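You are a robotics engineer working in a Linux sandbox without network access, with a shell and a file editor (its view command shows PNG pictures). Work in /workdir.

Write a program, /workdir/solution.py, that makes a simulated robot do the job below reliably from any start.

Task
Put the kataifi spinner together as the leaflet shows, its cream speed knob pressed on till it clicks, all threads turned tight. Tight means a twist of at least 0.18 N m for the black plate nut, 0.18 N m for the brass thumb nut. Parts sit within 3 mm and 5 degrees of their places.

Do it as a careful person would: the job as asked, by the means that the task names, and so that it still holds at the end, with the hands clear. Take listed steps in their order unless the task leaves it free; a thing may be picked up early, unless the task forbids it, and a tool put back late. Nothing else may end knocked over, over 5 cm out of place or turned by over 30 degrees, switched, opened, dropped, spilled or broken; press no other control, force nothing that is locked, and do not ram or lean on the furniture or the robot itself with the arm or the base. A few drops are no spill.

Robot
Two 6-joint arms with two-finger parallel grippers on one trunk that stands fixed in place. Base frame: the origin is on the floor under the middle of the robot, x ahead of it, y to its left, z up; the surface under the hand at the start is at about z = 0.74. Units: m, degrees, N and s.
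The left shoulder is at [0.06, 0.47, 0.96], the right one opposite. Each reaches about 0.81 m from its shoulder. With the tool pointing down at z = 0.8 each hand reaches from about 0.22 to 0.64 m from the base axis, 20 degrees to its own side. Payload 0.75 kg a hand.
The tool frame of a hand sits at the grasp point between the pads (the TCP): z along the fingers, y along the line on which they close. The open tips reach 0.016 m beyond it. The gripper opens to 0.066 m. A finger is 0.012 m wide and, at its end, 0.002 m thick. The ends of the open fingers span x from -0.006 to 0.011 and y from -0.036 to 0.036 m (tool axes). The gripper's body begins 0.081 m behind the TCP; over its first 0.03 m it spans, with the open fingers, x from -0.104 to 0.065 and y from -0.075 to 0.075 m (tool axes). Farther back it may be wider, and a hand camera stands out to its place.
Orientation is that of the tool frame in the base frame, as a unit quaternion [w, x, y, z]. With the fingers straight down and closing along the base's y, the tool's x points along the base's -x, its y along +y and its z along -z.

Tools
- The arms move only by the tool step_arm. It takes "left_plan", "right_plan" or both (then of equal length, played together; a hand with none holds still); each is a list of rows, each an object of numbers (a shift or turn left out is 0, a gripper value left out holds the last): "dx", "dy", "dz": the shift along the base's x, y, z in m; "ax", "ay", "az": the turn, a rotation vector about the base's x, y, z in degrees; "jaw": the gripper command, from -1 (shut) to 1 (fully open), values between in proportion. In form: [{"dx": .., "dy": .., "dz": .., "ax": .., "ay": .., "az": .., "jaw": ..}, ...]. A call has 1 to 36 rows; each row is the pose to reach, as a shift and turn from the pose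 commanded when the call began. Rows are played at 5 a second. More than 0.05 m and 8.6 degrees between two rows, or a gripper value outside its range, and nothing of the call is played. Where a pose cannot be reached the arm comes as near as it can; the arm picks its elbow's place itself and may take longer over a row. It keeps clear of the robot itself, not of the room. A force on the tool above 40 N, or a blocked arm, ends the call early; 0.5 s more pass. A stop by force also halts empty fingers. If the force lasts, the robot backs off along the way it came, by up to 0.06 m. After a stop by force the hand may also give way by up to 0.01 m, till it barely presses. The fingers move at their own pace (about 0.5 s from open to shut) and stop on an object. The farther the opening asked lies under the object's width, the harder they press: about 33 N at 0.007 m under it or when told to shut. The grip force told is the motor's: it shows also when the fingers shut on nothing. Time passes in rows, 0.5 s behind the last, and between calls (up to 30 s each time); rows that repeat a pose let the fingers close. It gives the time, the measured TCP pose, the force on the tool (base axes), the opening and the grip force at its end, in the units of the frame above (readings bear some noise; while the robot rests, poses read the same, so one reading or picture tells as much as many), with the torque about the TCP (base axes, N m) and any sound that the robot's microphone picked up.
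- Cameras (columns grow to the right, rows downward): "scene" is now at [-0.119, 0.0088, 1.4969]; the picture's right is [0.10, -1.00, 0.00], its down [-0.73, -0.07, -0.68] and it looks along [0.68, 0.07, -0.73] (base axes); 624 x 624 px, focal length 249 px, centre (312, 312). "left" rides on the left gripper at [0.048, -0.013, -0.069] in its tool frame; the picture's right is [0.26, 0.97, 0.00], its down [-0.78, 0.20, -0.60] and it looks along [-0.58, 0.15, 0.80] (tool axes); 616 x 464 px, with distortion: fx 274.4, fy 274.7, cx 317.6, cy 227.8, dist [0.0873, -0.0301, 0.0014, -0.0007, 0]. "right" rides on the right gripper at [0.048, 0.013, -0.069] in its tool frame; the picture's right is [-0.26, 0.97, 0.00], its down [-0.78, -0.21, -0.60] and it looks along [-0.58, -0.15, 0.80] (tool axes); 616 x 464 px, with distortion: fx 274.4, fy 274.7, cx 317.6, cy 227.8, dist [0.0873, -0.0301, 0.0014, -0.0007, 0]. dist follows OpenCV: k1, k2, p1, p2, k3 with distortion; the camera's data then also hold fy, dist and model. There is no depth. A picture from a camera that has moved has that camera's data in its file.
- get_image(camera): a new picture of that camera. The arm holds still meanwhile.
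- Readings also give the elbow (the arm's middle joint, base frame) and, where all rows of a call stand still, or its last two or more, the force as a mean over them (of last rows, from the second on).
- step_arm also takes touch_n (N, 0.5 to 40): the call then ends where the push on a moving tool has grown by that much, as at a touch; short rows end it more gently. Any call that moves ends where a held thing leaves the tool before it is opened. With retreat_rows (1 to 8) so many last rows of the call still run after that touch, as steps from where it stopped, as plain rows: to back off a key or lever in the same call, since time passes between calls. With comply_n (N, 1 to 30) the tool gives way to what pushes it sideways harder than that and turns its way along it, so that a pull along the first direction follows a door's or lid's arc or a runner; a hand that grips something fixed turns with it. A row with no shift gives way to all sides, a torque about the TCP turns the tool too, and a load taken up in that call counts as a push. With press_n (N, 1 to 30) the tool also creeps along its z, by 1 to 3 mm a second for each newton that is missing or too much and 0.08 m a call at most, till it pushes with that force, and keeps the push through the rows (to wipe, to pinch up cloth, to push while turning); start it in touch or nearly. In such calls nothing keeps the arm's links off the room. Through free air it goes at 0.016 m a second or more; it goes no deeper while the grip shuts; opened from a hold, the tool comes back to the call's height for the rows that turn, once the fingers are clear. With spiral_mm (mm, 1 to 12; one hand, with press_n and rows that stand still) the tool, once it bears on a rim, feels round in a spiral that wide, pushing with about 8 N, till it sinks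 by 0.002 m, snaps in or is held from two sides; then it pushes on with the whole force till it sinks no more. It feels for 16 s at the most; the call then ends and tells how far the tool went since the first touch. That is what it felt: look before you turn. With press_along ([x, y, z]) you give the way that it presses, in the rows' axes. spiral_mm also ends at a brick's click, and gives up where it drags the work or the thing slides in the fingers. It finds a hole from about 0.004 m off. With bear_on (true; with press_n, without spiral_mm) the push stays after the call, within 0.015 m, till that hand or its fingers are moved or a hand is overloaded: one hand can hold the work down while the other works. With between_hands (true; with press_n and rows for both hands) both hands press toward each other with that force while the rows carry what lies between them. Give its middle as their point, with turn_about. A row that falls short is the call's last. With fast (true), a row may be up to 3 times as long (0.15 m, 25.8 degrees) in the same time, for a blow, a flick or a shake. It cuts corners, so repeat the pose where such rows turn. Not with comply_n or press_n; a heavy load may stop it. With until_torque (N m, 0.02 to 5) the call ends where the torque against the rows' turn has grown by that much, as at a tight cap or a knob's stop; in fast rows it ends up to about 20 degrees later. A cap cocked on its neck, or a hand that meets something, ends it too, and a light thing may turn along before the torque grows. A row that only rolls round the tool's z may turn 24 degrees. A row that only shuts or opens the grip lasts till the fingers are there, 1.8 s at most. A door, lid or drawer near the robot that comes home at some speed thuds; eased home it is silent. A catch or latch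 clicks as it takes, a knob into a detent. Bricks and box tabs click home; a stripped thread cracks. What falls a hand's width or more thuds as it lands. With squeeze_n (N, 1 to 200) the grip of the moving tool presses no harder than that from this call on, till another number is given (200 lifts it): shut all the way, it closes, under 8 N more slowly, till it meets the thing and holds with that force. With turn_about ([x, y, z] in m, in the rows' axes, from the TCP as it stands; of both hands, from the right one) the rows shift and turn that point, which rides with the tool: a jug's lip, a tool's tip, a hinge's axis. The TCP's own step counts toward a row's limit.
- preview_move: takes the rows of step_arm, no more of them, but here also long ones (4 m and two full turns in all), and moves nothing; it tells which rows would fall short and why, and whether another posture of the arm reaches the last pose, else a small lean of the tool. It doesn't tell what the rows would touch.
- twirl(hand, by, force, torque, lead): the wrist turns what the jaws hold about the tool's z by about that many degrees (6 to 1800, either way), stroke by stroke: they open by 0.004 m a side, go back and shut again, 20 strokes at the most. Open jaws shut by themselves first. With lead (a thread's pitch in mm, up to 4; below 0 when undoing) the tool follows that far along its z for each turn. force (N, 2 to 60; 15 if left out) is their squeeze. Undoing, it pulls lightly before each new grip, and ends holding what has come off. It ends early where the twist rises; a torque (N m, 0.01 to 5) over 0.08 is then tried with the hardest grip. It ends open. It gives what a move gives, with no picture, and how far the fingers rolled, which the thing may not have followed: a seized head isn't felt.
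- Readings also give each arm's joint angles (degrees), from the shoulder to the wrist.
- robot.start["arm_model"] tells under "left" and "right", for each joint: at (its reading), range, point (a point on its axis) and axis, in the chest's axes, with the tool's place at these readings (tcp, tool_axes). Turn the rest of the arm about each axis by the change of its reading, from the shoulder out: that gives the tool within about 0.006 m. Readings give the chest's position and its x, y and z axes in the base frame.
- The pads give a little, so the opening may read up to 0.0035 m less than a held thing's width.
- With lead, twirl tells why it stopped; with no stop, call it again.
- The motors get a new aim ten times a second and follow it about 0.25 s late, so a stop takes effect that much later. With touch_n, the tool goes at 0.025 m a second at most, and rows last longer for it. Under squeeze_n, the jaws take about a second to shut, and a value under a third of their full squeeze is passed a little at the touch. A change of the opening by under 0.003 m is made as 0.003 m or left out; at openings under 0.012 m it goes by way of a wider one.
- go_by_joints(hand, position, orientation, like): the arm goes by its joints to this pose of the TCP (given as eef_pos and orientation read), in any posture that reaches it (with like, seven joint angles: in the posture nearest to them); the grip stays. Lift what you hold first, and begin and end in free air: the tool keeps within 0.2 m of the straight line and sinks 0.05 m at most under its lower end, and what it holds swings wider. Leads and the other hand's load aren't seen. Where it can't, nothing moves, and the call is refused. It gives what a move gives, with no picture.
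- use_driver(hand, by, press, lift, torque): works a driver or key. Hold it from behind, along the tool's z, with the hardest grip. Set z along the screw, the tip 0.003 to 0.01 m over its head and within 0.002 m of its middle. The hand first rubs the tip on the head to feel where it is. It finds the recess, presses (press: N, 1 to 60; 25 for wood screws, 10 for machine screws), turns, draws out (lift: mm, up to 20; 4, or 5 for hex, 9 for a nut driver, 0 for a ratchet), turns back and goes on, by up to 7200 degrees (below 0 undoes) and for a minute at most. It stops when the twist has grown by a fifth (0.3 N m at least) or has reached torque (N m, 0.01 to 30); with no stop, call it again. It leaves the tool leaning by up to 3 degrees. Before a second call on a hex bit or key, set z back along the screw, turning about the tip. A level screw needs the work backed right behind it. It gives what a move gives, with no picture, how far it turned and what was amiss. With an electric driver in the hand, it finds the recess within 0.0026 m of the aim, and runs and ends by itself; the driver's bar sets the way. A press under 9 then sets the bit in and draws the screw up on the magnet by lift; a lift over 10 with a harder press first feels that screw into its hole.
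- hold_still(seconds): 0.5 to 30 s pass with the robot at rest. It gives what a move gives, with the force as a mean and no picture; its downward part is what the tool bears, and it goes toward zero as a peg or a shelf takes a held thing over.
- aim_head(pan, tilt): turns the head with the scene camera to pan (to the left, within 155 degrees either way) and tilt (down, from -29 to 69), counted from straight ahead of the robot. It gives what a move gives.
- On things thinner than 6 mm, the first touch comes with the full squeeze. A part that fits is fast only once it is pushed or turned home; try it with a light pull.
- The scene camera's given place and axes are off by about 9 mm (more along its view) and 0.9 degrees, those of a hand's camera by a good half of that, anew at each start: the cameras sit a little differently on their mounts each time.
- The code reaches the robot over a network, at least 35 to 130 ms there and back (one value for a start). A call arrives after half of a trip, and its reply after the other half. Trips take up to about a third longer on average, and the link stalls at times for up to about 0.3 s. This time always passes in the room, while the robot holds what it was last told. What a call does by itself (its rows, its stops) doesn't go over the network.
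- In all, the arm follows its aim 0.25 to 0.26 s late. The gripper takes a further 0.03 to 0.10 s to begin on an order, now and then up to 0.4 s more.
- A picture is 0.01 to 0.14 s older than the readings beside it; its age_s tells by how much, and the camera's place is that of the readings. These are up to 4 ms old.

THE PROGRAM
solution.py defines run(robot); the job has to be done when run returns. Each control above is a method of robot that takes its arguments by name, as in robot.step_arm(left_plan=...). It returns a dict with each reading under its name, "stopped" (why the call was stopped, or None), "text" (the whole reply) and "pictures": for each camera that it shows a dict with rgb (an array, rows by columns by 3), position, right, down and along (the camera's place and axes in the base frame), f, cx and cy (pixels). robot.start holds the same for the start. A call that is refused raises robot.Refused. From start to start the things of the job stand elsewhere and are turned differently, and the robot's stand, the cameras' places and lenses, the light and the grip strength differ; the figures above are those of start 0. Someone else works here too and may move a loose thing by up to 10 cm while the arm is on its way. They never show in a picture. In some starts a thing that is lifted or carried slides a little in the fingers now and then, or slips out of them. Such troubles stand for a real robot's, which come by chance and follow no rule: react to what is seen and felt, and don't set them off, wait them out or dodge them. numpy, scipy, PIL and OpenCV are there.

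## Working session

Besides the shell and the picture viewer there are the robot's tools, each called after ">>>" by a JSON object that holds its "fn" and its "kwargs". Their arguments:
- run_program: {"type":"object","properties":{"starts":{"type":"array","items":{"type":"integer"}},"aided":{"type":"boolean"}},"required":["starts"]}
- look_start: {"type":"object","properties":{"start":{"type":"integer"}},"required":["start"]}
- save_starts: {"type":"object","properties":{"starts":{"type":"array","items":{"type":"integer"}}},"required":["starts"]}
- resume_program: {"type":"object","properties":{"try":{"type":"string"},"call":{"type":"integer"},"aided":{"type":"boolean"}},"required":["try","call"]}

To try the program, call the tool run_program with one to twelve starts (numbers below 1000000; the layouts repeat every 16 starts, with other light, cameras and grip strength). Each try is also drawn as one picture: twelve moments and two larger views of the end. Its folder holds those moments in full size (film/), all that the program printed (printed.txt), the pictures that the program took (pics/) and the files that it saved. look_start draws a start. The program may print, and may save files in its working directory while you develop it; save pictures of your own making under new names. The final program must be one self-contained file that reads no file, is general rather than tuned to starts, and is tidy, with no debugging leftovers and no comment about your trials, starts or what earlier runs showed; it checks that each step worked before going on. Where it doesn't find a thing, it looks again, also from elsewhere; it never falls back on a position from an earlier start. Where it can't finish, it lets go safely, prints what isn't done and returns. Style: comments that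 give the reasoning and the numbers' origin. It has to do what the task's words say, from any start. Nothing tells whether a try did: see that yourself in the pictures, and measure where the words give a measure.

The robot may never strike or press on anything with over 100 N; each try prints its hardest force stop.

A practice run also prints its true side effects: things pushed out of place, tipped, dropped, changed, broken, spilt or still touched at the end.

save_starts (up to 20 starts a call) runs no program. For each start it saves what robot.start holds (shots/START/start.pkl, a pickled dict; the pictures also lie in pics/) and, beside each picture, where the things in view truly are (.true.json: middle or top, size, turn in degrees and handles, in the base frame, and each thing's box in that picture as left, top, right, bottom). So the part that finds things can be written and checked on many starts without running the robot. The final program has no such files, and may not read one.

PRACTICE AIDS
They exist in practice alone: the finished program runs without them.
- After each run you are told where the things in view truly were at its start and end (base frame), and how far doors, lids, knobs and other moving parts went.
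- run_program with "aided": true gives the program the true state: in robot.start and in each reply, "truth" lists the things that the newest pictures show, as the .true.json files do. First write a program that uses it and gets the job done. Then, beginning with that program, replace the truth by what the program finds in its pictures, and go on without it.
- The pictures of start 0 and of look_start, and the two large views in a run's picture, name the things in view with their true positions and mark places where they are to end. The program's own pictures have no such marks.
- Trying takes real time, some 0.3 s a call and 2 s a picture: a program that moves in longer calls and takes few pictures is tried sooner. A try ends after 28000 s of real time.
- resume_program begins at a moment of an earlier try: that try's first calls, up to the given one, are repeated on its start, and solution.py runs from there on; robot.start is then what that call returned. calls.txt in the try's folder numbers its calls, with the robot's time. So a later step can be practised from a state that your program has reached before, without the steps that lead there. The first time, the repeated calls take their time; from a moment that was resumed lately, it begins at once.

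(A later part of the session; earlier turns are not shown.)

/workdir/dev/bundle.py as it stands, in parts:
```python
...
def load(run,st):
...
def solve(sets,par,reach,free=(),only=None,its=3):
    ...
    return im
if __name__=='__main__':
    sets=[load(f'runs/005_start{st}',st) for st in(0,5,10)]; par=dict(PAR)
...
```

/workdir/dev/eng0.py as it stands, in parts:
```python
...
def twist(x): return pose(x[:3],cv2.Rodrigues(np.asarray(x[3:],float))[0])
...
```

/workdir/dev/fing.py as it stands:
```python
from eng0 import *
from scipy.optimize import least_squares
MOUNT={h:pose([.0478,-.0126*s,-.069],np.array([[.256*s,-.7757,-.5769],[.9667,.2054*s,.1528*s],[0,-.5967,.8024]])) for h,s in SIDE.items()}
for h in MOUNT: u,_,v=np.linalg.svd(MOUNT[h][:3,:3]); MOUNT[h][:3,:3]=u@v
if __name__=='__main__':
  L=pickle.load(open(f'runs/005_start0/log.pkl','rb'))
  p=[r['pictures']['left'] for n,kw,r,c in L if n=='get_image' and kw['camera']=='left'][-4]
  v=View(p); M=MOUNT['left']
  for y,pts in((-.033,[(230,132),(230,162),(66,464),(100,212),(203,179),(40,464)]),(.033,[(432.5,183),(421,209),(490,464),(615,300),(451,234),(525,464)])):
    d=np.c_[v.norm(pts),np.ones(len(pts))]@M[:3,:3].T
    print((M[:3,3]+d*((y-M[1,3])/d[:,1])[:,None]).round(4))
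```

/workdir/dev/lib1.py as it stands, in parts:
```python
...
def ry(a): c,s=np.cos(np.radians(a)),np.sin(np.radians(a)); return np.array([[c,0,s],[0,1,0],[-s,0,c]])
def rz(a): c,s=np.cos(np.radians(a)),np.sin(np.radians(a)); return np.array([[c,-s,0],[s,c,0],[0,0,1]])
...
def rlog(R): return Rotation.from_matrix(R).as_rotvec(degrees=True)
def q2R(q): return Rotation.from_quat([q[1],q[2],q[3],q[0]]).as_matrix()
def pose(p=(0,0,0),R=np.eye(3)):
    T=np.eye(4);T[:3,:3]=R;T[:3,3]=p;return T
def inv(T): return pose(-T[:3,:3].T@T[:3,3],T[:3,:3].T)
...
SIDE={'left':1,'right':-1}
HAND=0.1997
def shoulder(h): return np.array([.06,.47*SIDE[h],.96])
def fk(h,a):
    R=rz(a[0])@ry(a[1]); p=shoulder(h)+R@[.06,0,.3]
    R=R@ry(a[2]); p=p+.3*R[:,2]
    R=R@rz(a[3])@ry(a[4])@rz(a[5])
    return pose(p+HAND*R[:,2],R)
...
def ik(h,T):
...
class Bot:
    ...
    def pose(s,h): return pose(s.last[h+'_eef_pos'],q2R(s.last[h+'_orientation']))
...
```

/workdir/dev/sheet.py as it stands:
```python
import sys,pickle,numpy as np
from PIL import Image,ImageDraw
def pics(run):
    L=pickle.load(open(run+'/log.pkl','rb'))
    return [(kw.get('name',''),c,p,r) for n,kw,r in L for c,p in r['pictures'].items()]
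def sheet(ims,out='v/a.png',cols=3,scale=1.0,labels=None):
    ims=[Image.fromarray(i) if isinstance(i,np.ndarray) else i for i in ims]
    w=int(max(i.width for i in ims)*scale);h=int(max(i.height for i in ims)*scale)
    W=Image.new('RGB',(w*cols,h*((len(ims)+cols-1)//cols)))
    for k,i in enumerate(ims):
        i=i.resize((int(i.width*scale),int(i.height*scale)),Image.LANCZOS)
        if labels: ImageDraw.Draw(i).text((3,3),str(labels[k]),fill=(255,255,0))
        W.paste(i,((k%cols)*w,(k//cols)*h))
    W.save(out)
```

View /workdir/v/a.png

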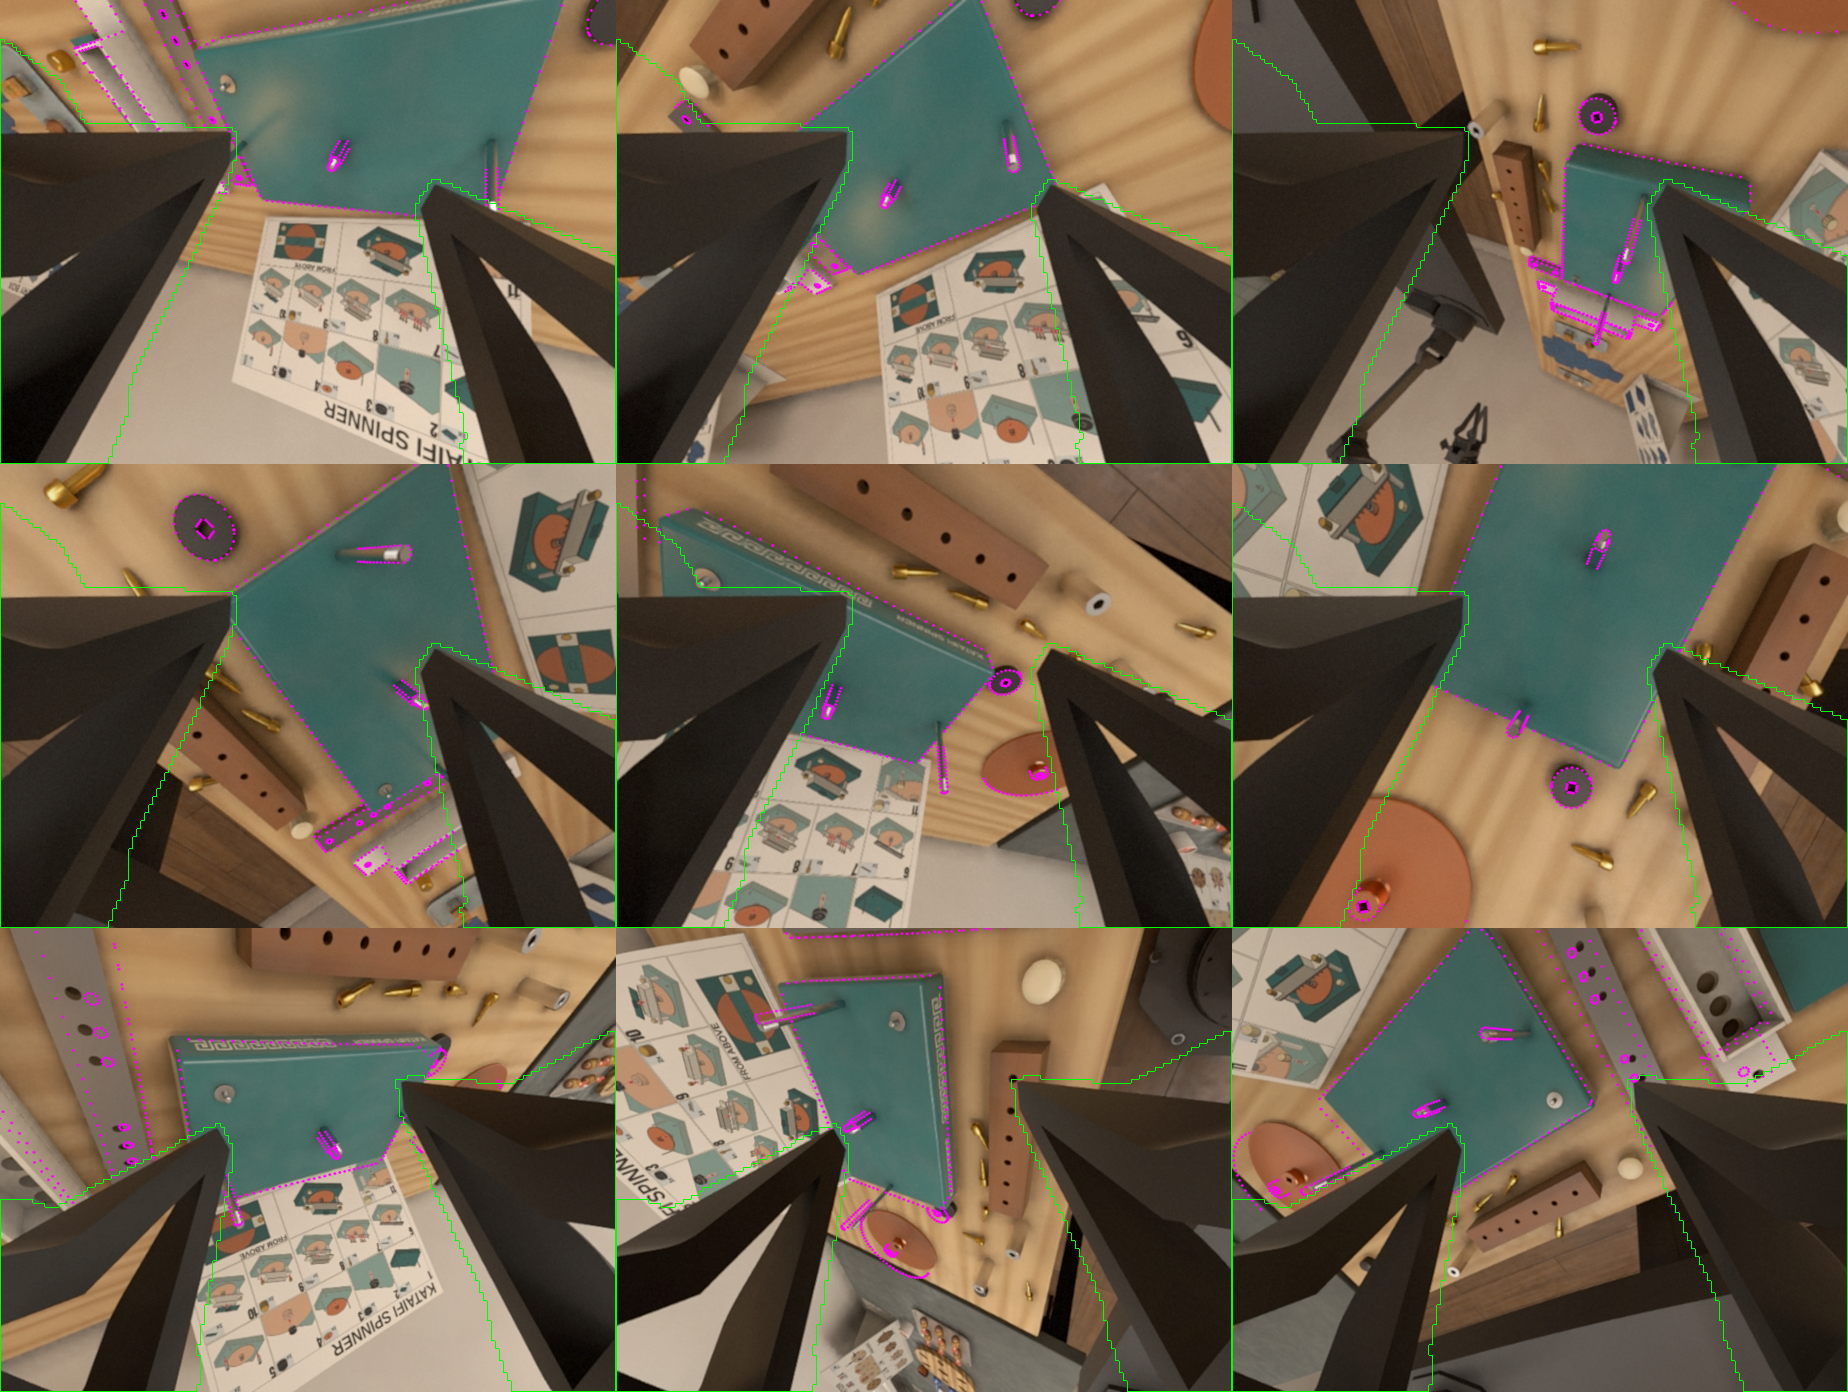

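```bash
cd /workdir/dev; cat > t.py <<'EOF'
from bundle import *
sets,par=pickle.load(open('/tmp/b1.pkl','rb'))
for V,obj in sets:
    print()
    for v in V[::2]:
        T=v.C@inv(v.M); r=np.concatenate(v.r); q=np.mean(np.abs(r)<.6)
        if q>.72: print(v.h[0],ik(v.h,v.tool).round().astype(int),'dp',((T[:3,3]-v.tool[:3,3])*1e3).round(1),'dr',rlog(T[:3,:3]@v.tool[:3,:3].T).round(1),'dq',(ik(v.h,T)-ik(v.h,v.tool)).round(1) if ik(v.h,T) is not None else None,round(q,2),len(r))
EOF
python3 t.py
```

```text
l [-33  10  92 -20  58  -2] dp [-1.6 -0.1 -2.8] dr [ 3.  -0.4 -1.7] dq [-1.   0.8 -1.4  3.1  1.9 -0.5] 0.82 250
l [-40 -30 138  -3  43 -28] dp [-0.1  1.9 -2.3] dr [ 2.8 -0.7 -1.8] dq [-1.1  0.6 -0.4  2.8  1.1 -0.2] 0.75 221
l [-27  27  62 -11  91  20] dp [-0.2  2.  -1.4] dr [ 3.1 -0.1 -0.9] dq [-0.9  1.  -1.7  2.7  2.  -0.3] 0.84 197
l [ -9  41  43 -20 114  74] dp [-1.7  1.5 -1.4] dr [ 3.   0.6 -0.9] dq [-0.9  0.9 -1.7  2.7  1.9 -0.3] 0.74 411
l [ -1  35  54 -19 112  99] dp [-1.8  1.6 -0.4] dr [ 2.9  1.1 -1.2] dq [-1.   0.8 -1.6  2.8  1.9 -0.4] 0.74 402
l [-19   7  98  -9  47 153] dp [ 0.1 -0.7 -2. ] dr [ 3.1  0.4 -1.8] dq [-0.9  0.9 -1.4  3.1  1.9 -0.3] 0.83 217
l [-36  16  91  12  60  92] dp [2.2 1.9 1.3] dr [ 3.  -0.6 -1.4] dq [-0.7  0.7 -1.2  2.7  1.7  0.3] 0.88 310
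l [-55  22  75   2  84 -70] dp [2.9 1.9 1.6] dr [ 2.5 -1.3 -1.2] dq [-0.6  0.9 -1.6  2.5  2.   0.4] 0.75 203
l [ -45   43   32    2  107 -135] dp [ 3.7 -0.1  2.2] dr [ 2.8 -0.4 -0. ] dq [ -0.5   6.3 -12.3   2.5   7.6   0.6] 0.85 93
l [ -24   22   84  -30   51 -111] dp [-2.9 -2.6 -4.5] dr [ 2.8 -0.2 -2.1] dq [-1.   0.8 -1.3  3.1  1.5 -0.5] 0.87 181
l [-14 -10 116   8  44 -18] dp [-0.1  0.8  0.1] dr [ 3.1  0.7 -1.6] dq [-1.   0.6 -0.8  2.8  1.7  0.1] 0.91 104
r [59 30 65  0 69 31] dp [ 3.6 -9.4 -0.2] dr [-2.2  2.1  1.5] dq [-1.3  0.8 -1.9  1.4  4.  -2.9] 0.93 275
r [42 41 38 12 76 92] dp [ 2.2 -6.9 -1.4] dr [-1.7  2.1  2.3] dq [-1.1  3.6 -7.   1.2  6.7 -1.9] 0.91 332
r [53 27 59 -3 91 -4] dp [  3.  -10.3   2. ] dr [-1.7  2.8  1.6] dq [-1.5  1.1 -2.3  1.2  4.1 -3.1] 0.93 427
r [ 49   3  97 -23  63 -33] dp [  4.5 -11.4  -1.8] dr [-2.2  2.6  0.1] dq [-1.9  0.9 -1.5  1.8  3.  -3.9] 0.92 472
r [ 34  16  86   0  46 -92] dp [ 4.6 -3.  -4. ] dr [-1.6  2.7  1.3] dq [-1.   2.2 -3.6  1.8  4.6 -3.1] 0.76 292
r [  24    6   97   18   51 -158] dp [ 1.6 -7.4 -1.4] dr [-0.4  2.3  2.3] dq [-1.9  1.3 -2.   1.9  4.2 -3.7] 0.75 328
r [ 22  30  58  30  86 -48] dp [ 2.  -1.5  1.8] dr [0.2 2.  3. ] dq [-0.6  3.2 -5.6  1.1  5.4 -0.9] 0.78 282

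l [-54   3 101  18  70   6] dp [-5.  -1.   0.2] dr [-3.7  0.7  5. ] dq [ 0.4 -1.1  1.  -2.1 -1.2 -4.7] 0.86 335
l [-67  25  76  17  80  16] dp [-6.1 -0.6  0.3] dr [-3.2  1.   5. ] dq [ 0.2 -1.2  1.5 -2.2 -1.5 -5. ] 0.83 448
l [-56 -14 125  10  41 -52] dp [-4.6 -0.9  2.8] dr [-3.8  2.6  5. ] dq [ 0.1 -1.1  0.8 -2.  -0.9 -4.9] 0.79 345
l [-67  28  69   8  67 -96] dp [-5.9 -1.7  2.5] dr [-3.   2.4  4.9] dq [ 0.  -1.1  1.4 -1.9 -1.5 -5.1] 0.81 336
l [-61  43  36   2 101 -76] dp [-6.2 -1.4  2.2] dr [-2.2  1.1  4.7] dq [ 0.1 -2.4  3.9 -2.1 -2.8 -5. ] 0.86 236
l [ -62   26   63   10   78 -142] dp [-5.1 -2.3  2.7] dr [-3.1  2.   4.8] dq [ 0.1 -0.9  1.  -2.  -1.1 -5. ] 0.9 163
l [ -27    6  113  -34   25 -167] dp [2.1 2.3 5.5] dr [-4.   2.3  5. ] dq [ 0.6 -0.6  0.4 -2.6 -0.5 -3.9] 0.81 412
l [-16   2 104 -33  69 107] dp [1.2 0.7 4.5] dr [-2.2  2.2  5. ] dq [ 1.1 -0.7  0.8 -2.4 -0.5 -3.6] 0.79 432
l [-12  38  47 -23 111  87] dp [-0.8  0.7  2.4] dr [-0.6  1.1  4.6] dq [ 0.8 -1.3  2.3 -1.8 -1.6 -3.7] 0.83 496
l [-45  30  70  13  69  84] dp [-2.5  0.2  0.9] dr [-3.7  0.8  5. ] dq [ 0.6 -1.2  1.7 -2.2 -1.7 -4.5] 0.81 365
l [-53  28  76  24  67 117] dp [-3.9 -1.3 -0.4] dr [-4.   0.6  4.8] dq [ 0.2 -0.9  1.3 -1.8 -1.5 -5.1] 0.84 137
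l [-13 -10 116   8  44 -17] dp [-1.4  0.6  8.7] dr [-3.1 -0.6  0.7] dq [ 1.5 -1.3 -0.1 -4.2  0.   2.3] 0.9 40
r [ 40  -1 115  24  39   4] dp [-2.4 -5.5 16.5] dr [ 6.1  3.5 -7.3] dq [-1.7 -3.4  2.4  6.  -1.2  3.3] 0.75 220
r [ 44  11  85  -2  82 -13] dp [-7.6  3.1  5.7] dr [ 6.4  3.6 -4.8] dq [-2.3 -2.   1.8  7.1 -1.6  1.8] 0.77 385
r [  46   45   33   -2  109 -117] dp [-6.2 -0.5  2.9] dr [ 6.1  3.6 -3.2] dq [-2.2 -4.4  7.6  7.2 -4.9  2.2] 0.86 145
r [  68   53   32  -32  103 -120] dp [-5.4  0.7 -1.5] dr [ 3.3  5.5 -3.3] dq [-1.6  1.3 -4.4  6.4  3.1  1.1] 0.76 98
r [  2   8  97  30  79 -50] dp [ 5.3 -2.4 13.5] dr [ 6.6 -0.6 -6.1] dq [-3.2 -1.5  1.8  7.  -1.4  0.4] 0.83 369
r [ 62  32  63 -13  83  63] dp [-8.9  1.1  0.9] dr [ 5.2  5.  -4.7] dq [-1.6 -2.   2.6  6.7 -2.3  2.7] 0.81 266
r [ 50  44  40   7  86 113] dp [-3.6 -0.   9.3] dr [ 5.8  4.5 -3.9] dq [-2.  -3.2  5.1  6.9 -3.6  1.8] 0.77 398
r [ 43  38  57  15  82 142] dp [-0.7  1.4  9.9] dr [ 5.9  4.2 -5. ] dq [-2.3 -2.   3.2  7.2 -2.5  1.4] 0.86 188

l [-41  18  79 -16  60 -12] dp [-0.7 -0.7  3.1] dr [-0.4  0.2  0.5] dq [-0.  -0.2 -0.1 -0.3  0.1 -0.5] 0.85 350
l [-43  25  77  13  66  85] dp [0.1 0.3 2.2] dr [-0.6  0.1  0.6] dq [ 0.2 -0.2 -0.1 -0.4  0.1 -0.4] 0.88 236
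l [ -9  37  50 -22 111  90] dp [0.6 1.9 0.5] dr [0.1 0.3 0.4] dq [ 0.3  0.3 -0.5 -0.1  0.5 -0.3] 0.75 353
l [-34  39  43 -11  97  12] dp [-0.9  0.4  2.4] dr [-0.3  0.1  0.6] dq [ 0.1 -0.5  0.4 -0.3 -0.1 -0.5] 0.77 262
l [-60  37  50   2  95 -74] dp [-1.3  0.3  4.1] dr [-0.7  0.2  0.6] dq [ 0.1 -0.7  0.4 -0.5 -0.1 -0.5] 0.86 215
l [ -60   20   72    9   74 -141] dp [ 0.2 -0.7  4.7] dr [-0.6  0.4  0.7] dq [ 0.2 -0.  -0.9 -0.6  0.6 -0.4] 0.88 164
l [ -23    4  116  -39   26 -160] dp [ 0.4 -0.8  2.8] dr [-0.4  0.2  0.3] dq [ 0.  -0.2 -0.3  0.   0.3 -0.6] 0.83 406
l [-16   0 115 -42  44  85] dp [-0.8  0.1  2.1] dr [-0.3  0.   0.3] dq [ 0.1 -0.4  0.1 -0.2  0.1 -0.2] 0.76 278
l [-29  11  92  -2  48 140] dp [1.7 0.5 2.3] dr [-0.5  0.4  0.4] dq [ 0.3  0.2 -0.7 -0.6  0.6 -0. ] 0.84 285
l [-51  24  83  24  63 118] dp [ 0.7 -0.5  2. ] dr [-0.6  0.3  0.7] dq [ 0.2  0.  -0.5 -0.7  0.3 -0.2] 0.82 142
l [-13 -10 116   8  45 -17] dp [0.1 1.6 2.1] dr [-0.4  0.   0.5] dq [ 0.4 -0.2 -0.3 -0.4  0.4 -0. ] 0.97 77
r [ 53  36  49  -8  90 -14] dp [-0.  -0.8  1.2] dr [-1.5 -1.6 -0.3] dq [ 0.8  0.1 -0.1 -2.3  0.4  0.8] 0.88 287
r [ 55  17  81 -23  78 -59] dp [ 1.5 -0.3  3.2] dr [-1.2 -1.9  0.2] dq [ 0.7  0.  -0.1 -2.3  0.3  0.8] 0.83 296
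r [39 34 55 26 75 53] dp [-1.8  0.5 -3.5] dr [-2.  -0.9  0.1] dq [ 0.9  0.3 -0.5 -2.4  0.5  1. ] 0.84 289
r [  20   -7  130   42   27 -110] dp [-2.8  1.5 -2.4] dr [-1.4 -0.   1.6] dq [ 0.6  0.1 -0.2 -2.2  0.4  0.6] 0.87 263
r [  25    7   97    8   43 -105] dp [-0.2  0.1 -0.9] dr [-1.8 -0.4  0.7] dq [ 0.6  0.2 -0.3 -2.2  0.5  0.7] 0.91 398
r [  36    9   99    3   33 -122] dp [-0.8  1.6 -0.8] dr [-1.6 -0.7  0.9] dq [ 0.7  0.2 -0.3 -2.2  0.4  0.7] 0.9 238
r [  52   37   51  -26   86 -127] dp [0.8 1.2 3.8] dr [-1.4 -1.9 -0.3] dq [ 0.8  0.6 -1.  -2.5  0.9  0.7] 0.91 346
r [  27   23   72    6   74 -147] dp [ 0.2 -1.1 -0.4] dr [-2.2 -0.7  0.2] dq [ 0.8  0.2 -0.4 -2.5  0.4  0.9] 0.91 358
```

```bash
cd /workdir/dev; cat > armfit.py <<'EOF'
from bundle import *
from scipy.optimize import least_squares
def frames(h,a):
    S=shoulder(h); R0=rz(a[0]); R1=R0@ry(a[1]); E=S+R1@[.06,0,.3]; R2=R1@ry(a[2]); W=E+.3*R2[:,2]; R3=R2@rz(a[3]); R4=R3@ry(a[4]); R5=R4@rz(a[5])
    return np.array([S,S,E,W,W,W]),np.array([Z,R0[:,1],R0[:,1],R2[:,2],R3[:,1],R4[:,2]]),pose(W+HAND*R5[:,2],R5)
def grav(h,a):
    P,A,T=frames(h,a); S,E,W=P[0],P[2],P[3]
    ms=[(.8,S+.7*(E-S),1),(.75,E+.5*(W-E),2),(.12,W-.1*(W-E),3),(1.1,W+.09*T[:3,2]-.005*T[:3,0],5)]
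    return np.array([sum(np.cross(c-P[j],-9.81*m*Z)@A[j] for m,c,k in ms if k>=j) for j in range(6)])
def logpose(T): return np.r_[T[:3,3],np.radians(rlog(T[:3,:3]))]
def model(v,x):
    a=v.a+x[:6]+x[6:12]*v.g+x[12:18]*v.s
    return twist(x[24:30]*[1e-3,1e-3,1e-3,.01745,.01745,.01745])@fk(v.h,a)@v.M@twist(x[18:24]*[1e-3,1e-3,1e-3,.01745,.01745,.01745])
def prep(v):
    v.a=ik(v.h,v.tool); v.g=grav(v.h,v.a); v.e=ik(v.h,v.cmd)-v.a; v.s=np.tanh(v.e/.15)
    r=np.concatenate(v.r); v.q=np.mean(np.abs(r)<.6)
def fit(V,sig,floor=(.0004,.001)):
    Ws=[np.linalg.cholesky(np.linalg.inv(np.linalg.inv(v.H)*4+np.diag(np.repeat(floor,3)**2))).T for v in V]
    def res(x): return np.concatenate([W@logpose(inv(v.C)@model(v,x)) for v,W in zip(V,Ws)]+[x/sig])
    s=least_squares(res,np.zeros(30),loss='soft_l1'); return s.x,s.cost
def sigs(sag=1,lash=1e-3,mount=1,root=1e-3): return np.r_[[10]*6,[sag]*6,[lash]*6,np.array([.5,.5,.5,.2,.2,.2])*mount,np.array([1,1,1,.3,.3,.3])*root]
if __name__=='__main__':
    sets,par=pickle.load(open('/tmp/b1.pkl','rb')); par.update(bh=.05,wz=.051)
    for rnd in range(2):
        for V,obj in sets:
            for v in V: prep(v)
            for h in SIDE:
                G=[v for v in V if v.h==h and v.q>.72 and v.n>100]; x,c=fit(G,sigs(.1),(.001,.003))
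                for v in V:
                    if v.h==h and (v.q<.75 or v.n<100): v.C=model(v,x)
        for reach in(5,3): solve(sets,par,reach,free=['wx','wy','wz','wr'])
        for reach in(2,2): solve(sets,par,reach,free=[k for k in par if k not in('px',)])
    print({k:round(float(v)*1e3,2) for k,v in par.items()})
    pickle.dump((sets,par),open('/tmp/b2.pkl','wb'))
EOF
time python3 armfit.py; cat > t.py <<'EOF'
from armfit import *
sets,par=pickle.load(open('/tmp/b2.pkl','rb'))
for V,obj in sets:
    for v in V: prep(v)
    for h in SIDE:
        G=[v for v in V if v.h==h and v.q>.7 and v.n>100]; print(h,len(G))
        for name,sg in (('off',sigs(1e-3,root=1)),('sag',sigs(root=1)),('lash',sigs(lash=1,root=1))):
            x,c=fit(G,sg); R=np.array([logpose(inv(v.C@inv(v.M))@model(v,x)@inv(v.M)) for v in G])
            print('  ',name,round(c),'rms',(R[:,:3].std(0)*1e3).round(2),np.degrees(R[:,3:].std(0)).round(2), '' if name=='off' else x[:18].round(2),x[18:].round(1) if name=='lash' else '')
EOF
python3 t.py
```

```text
5 43764 0.257
3 42579 0.205
2 41297 0.165
2 41320 0.158
5 44015 0.204
3 42806 0.174
2 41612 0.158
2 41598 0.156
{'bl': 320.29, 'bw': 210.11, 'bh': 50.13, 'br': 6.03, 'px': 140.56, 'pr': 3.8, 'ph': 151.41, 'wx': 125.45, 'wy': -72.22, 'wr': 8.97, 'wz': 52.65, 'sa': 9.76, 'sz': 85.7, 'st': 98.04, 'barl': 311.45, 'barw': 40.39, 'bart': 9.91, 'bx': 140.63, 'bxr': 4.35, 'n1': 36.17, 'n2': 61.28, 'n3': 86.4, 'nr': 4.0, 'hl': 311.76, 'hw': 52.24, 'ht': 14.01, 'hb': 200.43, 'hh': 56.15, 'hwall': 3.97, 'hx': 140.52, 'hxr': 4.41, 'plr': 105.59, 'plt': 6.29, 'por': 15.4, 'poh': 22.29, 'poa': 10.78, 'hur': 21.87, 'huh': 13.79, 'hua': 10.87}
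left 21
   off 16 rms [0.5  0.26 0.61] [0.05 0.07 0.04]  
   sag 15 rms [0.5  0.25 0.61] [0.05 0.07 0.04] [-0.85  0.04 -0.26  2.71  1.27  0.21 -0.   -0.01  0.01  0.02  0.02  0.47 -0.   -0.    0.    0.   -0.    0.  ] 
   lash 15 rms [0.51 0.25 0.61] [0.05 0.07 0.04] [-0.82  0.07 -0.31  2.7   1.26  0.2   0.   -0.01  0.02  0.03  0.02  0.44 -0.01  0.    0.    0.    0.    0.  ] [-0.  -0.3 -0.8  0.  -0.  -0.  -0.2 -0.3  0.1  0.2  0.2  0.2]
right 22
   off 37 rms [0.63 0.69 0.45] [0.07 0.05 0.03]  
   sag 36 rms [0.61 0.68 0.45] [0.06 0.05 0.03] [-1.08 -0.02 -0.34  0.99  3.26 -1.94 -0.    0.01 -0.    0.05 -0.05  0.03  0.   -0.    0.   -0.    0.    0.  ] 
   lash 35 rms [0.61 0.67 0.45] [0.06 0.04 0.03] [-1.1  -0.06 -0.31  0.98  3.3  -1.93 -0.    0.01 -0.01  0.06 -0.04  0.15 -0.01  0.01  0.04 -0.04  0.02 -0.02] [-0.3 -0.3 -1.  -0.1 -0.   0.   0.6 -1.1  1.3  0.1  0.2  0.9]
left 22
   off 18 rms [0.23 0.31 0.38] [0.05 0.05 0.04]  
   sag 18 rms [0.22 0.31 0.38] [0.05 0.05 0.04] [-0.36  0.15 -0.45 -1.91 -0.65 -4.68 -0.   -0.   -0.03  0.01  0.07  0.22 -0.    0.   -0.    0.   -0.   -0.  ] 
   lash 17 rms [0.23 0.32 0.38] [0.04 0.06 0.04] [-0.35  0.14 -0.57 -1.91 -0.63 -4.69  0.   -0.   -0.01  0.02  0.06  0.19 -0.01  0.   -0.    0.   -0.   -0.02] [ 0.4 -0.6 -0.3 -0.  -0.1 -0.1 -0.4  0.3  1.4 -0.2  0.1  0.6]
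right 20
   off 44 rms [0.57 0.38 0.44] [0.07 0.05 0.11]  
   sag 43 rms [0.56 0.34 0.43] [0.06 0.05 0.11] [-0.9   0.09 -0.67  6.68 -1.01  1.9  -0.   -0.01 -0.03  0.1  -0.01  0.56 -0.    0.   -0.   -0.    0.   -0.  ] 
   lash 39 rms [0.55 0.35 0.4 ] [0.05 0.05 0.09] [-0.85  0.09 -0.67  6.65 -0.94  1.92  0.   -0.01 -0.05  0.08  0.01  2.22 -0.03  0.    0.   -0.03  0.02 -0.1 ] [-0.1 -0.7 -0.4 -0.1 -0.   0.  -0.4 -0.1  1.6  0.2  0.2 -1.4]
left 22
   off 32 rms [0.45 0.57 0.47] [0.09 0.08 0.05]  
   sag 31 rms [0.45 0.57 0.48] [0.09 0.08 0.05] [-1.21 -0.32 -0.46  0.    0.3  -0.5  -0.   -0.   -0.03  0.07  0.01  0.28 -0.   -0.    0.   -0.   -0.    0.  ] 
   lash 30 rms [0.44 0.56 0.48] [0.09 0.08 0.04] [-1.14 -0.31 -0.54 -0.01  0.28 -0.5  -0.   -0.   -0.01  0.09  0.02  0.31 -0.   -0.01  0.02  0.    0.01  0.02] [ 0.2 -0.3 -0.6 -0.  -0.  -0.1 -0.5 -0.4  0.8  0.   0.5  1.2]
right 23
   off 15 rms [0.34 0.37 0.3 ] [0.04 0.05 0.03]  
   sag 14 rms [0.34 0.35 0.3 ] [0.04 0.05 0.03] [ 0.68  0.33 -0.16 -2.29  0.37  0.79 -0.   -0.   -0.05 -0.01  0.07  0.05 -0.    0.   -0.   -0.    0.    0.  ] 
   lash 14 rms [0.33 0.34 0.3 ] [0.04 0.04 0.03] [ 0.69  0.33 -0.14 -2.29  0.37  0.79  0.   -0.   -0.05 -0.01  0.07  0.02 -0.01  0.    0.   -0.01 -0.   -0.  ] [-0.  -0.5 -0.6 -0.   0.   0.   0.1 -0.6  0.4 -0.  -0.1  0. ]
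real	0m57.246s
user	0m55.805s
sys	0m1.278s
```

```bash
cd /workdir/dev
cat > t.py <<'EOF'
from armfit import *
for st in (0,5,10):
  L=pickle.load(open(f'runs/005_start{st}/log.pkl','rb'))
  for h in SIDE:
    rows=[]; prev=None
    for i,(n,kw,r,c) in enumerate(L):
        if n=='hold_still' and L[i+1][1].get('camera')==h:
            a=ik(h,pose(r[h+'_eef_pos'],q2R(r[h+'_orientation']))); ac=ik(h,c[h]); r0=L[i-1][2]; a0=ik(h,pose(r0[h+'_eef_pos'],q2R(r0[h+'_orientation'])))
            if prev is not None: rows.append(np.r_[ac-prev,ac-a,ac-a0,grav(h,a)])
            prev=ac
    R=np.array(rows); o=[]
    for j in range(6):
        k=np.abs(R[:,j])>3; A=np.c_[np.ones(k.sum()),np.sign(R[k,j]),R[k,18+j]-R[k,18+j].mean()]
        x=np.linalg.lstsq(A,R[k,6+j],rcond=1e-6)[0]; x0=np.linalg.lstsq(A,R[k,12+j],rcond=1e-6)[0]
        o.append('%5.2f %4.2f(%4.2f) %5.2f ~%4.2f'%(x[0],x[1],x0[1],x[2],np.std(R[k,6+j]-A@x)))
    print(st,h[0],' | '.join(o))
    if st==0 and h=='left': print(R[:12,:18].round(2))
EOF
python3 t.py
```

```text
0 l -0.05 0.26(0.28)  0.00 ~0.46 | -1.08 0.71(0.84) -0.27 ~0.82 |  1.51 0.61(0.87) -4.69 ~1.16 | -0.10 0.87(1.03) -0.01 ~1.79 | -1.90 1.11(1.23)  4.54 ~1.31 |  0.16 0.19(0.29)  3.30 ~1.99
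[[-10.04 -14.14  21.7   10.05 -14.26  -8.39  -0.86  -0.69   0.61   1.62  -0.8   -1.93  -0.83  -0.96   1.15   1.76  -1.23  -1.78]
 [  3.6  -25.21  26.06   7.58  -1.55 -19.22  -0.19   0.23   0.75   1.35  -0.74  -1.82  -0.31  -0.     1.     1.66  -0.78  -2.12]
 [-20.5   12.16 -15.62  34.89  13.9   57.66  -1.28   0.05   0.76   2.75  -1.07  -2.9   -1.45   0.23   0.64   3.11  -0.85  -3.02]
 [ 33.09  43.23 -60.49 -43.62  33.22  -8.47  -0.35  -0.71   0.87   1.03  -1.28  -0.3   -0.37  -0.57   0.65   0.8   -1.22  -0.45]
 [  1.8    5.68  -4.12   2.32  10.8   49.35  -0.1   -1.59   2.25   1.14  -2.65   0.44  -0.08  -1.36   1.94   1.23  -2.33   0.52]
 [ 16.13   7.07 -11.89 -11.28  10.88   6.47  -0.3   -2.24   3.33   1.16  -3.17   1.19  -0.29  -2.07   3.04   0.79  -2.93   1.29]
 [ -7.93 -10.46  12.08   7.55 -18.58  15.62  -0.49  -3.45   4.01   0.78  -3.88   0.6   -0.51  -3.41   3.95   0.94  -3.85   0.6 ]
 [ 16.87   4.36  -1.98  -7.28  16.32   8.66  -0.06  -1.92   2.79   0.71  -3.16   1.09  -0.04  -1.9    2.8    0.5   -3.22   1.25]
 [-11.5   -6.09  18.96  -8.66 -37.57  42.27  -0.15  -2.7    2.98  -0.89  -3.52   1.45  -0.14  -2.83   3.21  -0.97  -3.75   1.56]
 [ -6.68 -21.45  25.46  17.14 -27.87  12.35  -0.07  -1.96   2.57  -0.92  -3.67   1.25  -0.06  -2.12   2.91  -0.92  -4.08   1.52]
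 [ 18.57  -6.6    7.71 -23.3   30.58 -31.82   0.12  -1.87   2.18  -0.26  -2.84   0.43   0.22  -1.91   2.37  -0.57  -2.71   0.39]
 [-35.73  16.46 -16.38  46.9  -17.61 -32.31  -0.32  -0.65   1.56   1.72  -3.31  -1.67  -0.35  -0.62   1.48   2.08  -3.4   -1.85]]
0 r  0.18 0.13(0.15)  0.00 ~0.34 | -1.11 0.83(0.98) -0.31 ~0.80 |  1.34 0.52(0.76) -0.87 ~1.56 | -0.56 0.21(0.41) -1.02 ~1.13 | -1.88 0.51(0.67)  1.27 ~1.58 |  0.43 0.32(0.47) -22.71 ~1.00
5 l  0.07 0.24(0.23)  0.00 ~0.53 | -0.79 0.74(0.85) -0.37 ~0.94 |  1.65 0.32(0.52) -3.76 ~1.72 | -0.40 1.15(1.27) -2.32 ~2.14 | -2.35 0.94(1.03)  5.44 ~1.62 | -0.25 0.15(0.24) -46.05 ~1.39
5 r  0.07 0.11(0.11)  0.00 ~0.36 | -0.97 0.75(0.87) -0.39 ~0.81 |  0.87 0.33(0.54) -2.41 ~1.73 |  0.08 0.42(0.59) -1.00 ~0.79 | -1.82 -0.04(0.17) -0.45 ~1.44 | -0.07 -0.19(-0.08) 37.21 ~0.76
10 l -0.04 0.19(0.19)  0.00 ~0.54 | -0.75 0.26(0.34) -0.25 ~0.60 |  1.62 -0.35(-0.20) -3.42 ~0.89 | -0.21 0.86(0.98) -1.73 ~1.92 | -2.26 -0.25(-0.10)  0.83 ~1.44 |  0.41 0.68(0.78) -8.07 ~2.12
10 r  0.24 0.13(0.13)  0.00 ~0.29 | -0.83 0.72(0.84) -0.20 ~0.81 |  1.02 0.39(0.69)  0.01 ~1.36 | -0.39 0.16(0.34) -0.78 ~0.69 | -1.85 0.67(0.94) -0.08 ~1.44 |  0.42 0.55(0.59) -3.89 ~0.81
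```

```bash
cd /workdir/dev; cat > t.py <<'EOF'
from armfit import *
def jac(h,a):
    P,A,T=frames(h,a); return np.r_[np.cross(A,T[:3,3]-P).T,A.T]
for st in (0,):
  L=pickle.load(open(f'runs/005_start{st}/log.pkl','rb'))
  for h in ['left']:
    for i,(n,kw,r,c) in enumerate(L):
        if n=='hold_still' and L[i+1][1].get('camera')==h:
            T=pose(r[h+'_eef_pos'],q2R(r[h+'_orientation'])); a=ik(h,T)
            tau=jac(h,a).T@np.r_[r[h+'_force'],r[h+'_torque']]
            print(((c[h]-T)[:3,3]*1e3).round(1),rlog(c[h][:3,:3]@T[:3,:3].T).round(1),(ik(h,c[h])-a).round(2),tau.round(2))
EOF
python3 t.py
```

```text
[ 1.9 -3.4  1.7] [ 0.3 -1.1 -0.3] [-0.56  0.23 -0.65  0.95 -0.42 -0.33] [-0.48  0.41  3.42  0.24  2.3  -0.12]
[-2.4 -0.5  1.7] [ 0.1 -0.9  0.5] [-0.86 -0.69  0.61  1.62 -0.8  -1.93] [ 0.68 -0.07 -3.31  0.1  -1.95  0.09]
[ 0.5  2.6 -4.9] [ 0.5 -0.1  1. ] [-0.19  0.23  0.75  1.35 -0.74 -1.82] [ 0.08 -0.69 -2.79  0.05 -1.27  0.07]
[ 0.3 -3.7 -0.1] [-0.4 -2.  -0.2] [-1.28  0.05  0.76  2.75 -1.07 -2.9 ] [ 1.02  0.35  2.63 -0.32  1.53 -0.12]
[0.9 0.1 0.9] [ 0.4 -1.4  0.2] [-0.35 -0.71  0.87  1.03 -1.28 -0.3 ] [-1.15  1.22  4.02  0.03  2.93  0.14]
[1.8 2.2 0.5] [ 0.1 -2.3 -0.1] [-0.1  -1.59  2.25  1.14 -2.65  0.44] [-0.62  1.39  4.06 -0.02  2.88 -0.11]
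[-0.1 -0.4  0.5] [ 0.3 -2.4 -0.2] [-0.3  -2.24  3.33  1.16 -3.17  1.19] [-1.32  1.1   3.77  0.14  3.29 -0.14]
[-2.8 -1.1  8.5] [-0.3 -3.4 -0.2] [-0.49 -3.45  4.01  0.78 -3.88  0.6 ] [ 0.78 -0.55 -4.14 -0.18 -3.67 -0.1 ]
[ 0.5  0.4 -0.5] [ 0.3 -2.5  0. ] [-0.06 -1.92  2.79  0.71 -3.16  1.09] [-0.5   0.14  1.43  0.1   1.36 -0.18]
[-0.6 -2.3  9.6] [-1.1 -3.3  0.3] [-0.15 -2.7   2.98 -0.89 -3.52  1.45] [ 1.42  0.05 -3.64 -0.22 -3.02 -0.1 ]
[-1.8 -0.7  5.5] [-1.1 -3.  -0.3] [-0.07 -1.96  2.57 -0.92 -3.67  1.25] [ 0.01  0.4  -2.98 -0.33 -1.92 -0.18]
[-1.   1.4 -0. ] [ 0.2 -2.3  1.3] [ 0.12 -1.87  2.18 -0.26 -2.84  0.43] [ 0.77  0.29 -2.67 -0.28 -1.98  0.14]
[ 3.9 -1.6  0.1] [-0.7 -2.7  0.1] [-0.32 -0.65  1.56  1.72 -3.31 -1.67] [0.98 0.78 3.73 0.05 2.44 0.07]
[ 0.   2.9 -0.3] [-0.8 -2.7 -0.1] [ 0.1  -1.21  2.41  2.94 -3.61 -2.59] [-0.76  0.17 -2.78 -0.22 -1.6  -0.18]
[2.2 2.1 2.5] [-0.2 -0.1 -0.2] [ 0.33  0.41 -1.17 -0.13  0.79  0.02] [-2.66  1.39  4.14  0.47  3.77  0.1 ]
[-1.5  0.7  9.9] [-0.7 -0.7  0.4] [-0.07 -1.21  0.22  0.07 -0.05 -0.53] [ 0.17  0.05 -3.29 -0.09 -2.51  0.1 ]
[-0.7 -1.   7.7] [-0.6 -0.2  0.3] [-0.09 -0.52 -0.68 -0.13  0.61 -0.38] [ 0.55  1.22 -0.41  0.18 -1.02  0.07]
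[-0.8 -3.7  2.9] [-0.6 -0.1  0.5] [-0.2   0.49 -1.52 -0.26  0.74 -0.47] [ 1.14  1.77  4.24 -0.52  3.25  0.16]
[1.4 1.9 1.1] [-2.   0.   0.5] [ 0.79 -2.31  3.99 -1.49 -3.08 -0.07] [-0.7   2.12  4.21 -0.23  3.95  0.11]
[-1.9  0.3  4. ] [-2.3 -0.1 -0.4] [ 0.47 -1.54  1.52 -1.48 -1.97  0.85] [ 0.28 -0.55 -3.87  0.35 -2.5   0.07]
[ 3.3 -0.8  3.3] [-1.7 -1.  -0.5] [ 0.59 -0.08  0.28 -2.6  -0.88  2.77] [-1.25  0.14  3.22  0.21  2.31 -0.05]
[1.3 2.9 2. ] [-1.8 -2.   0.5] [ 1.04 -0.51  1.62 -6.26 -1.16  6.31] [ 0.62  0.53 -2.5  -0.13 -1.33  0.18]
```

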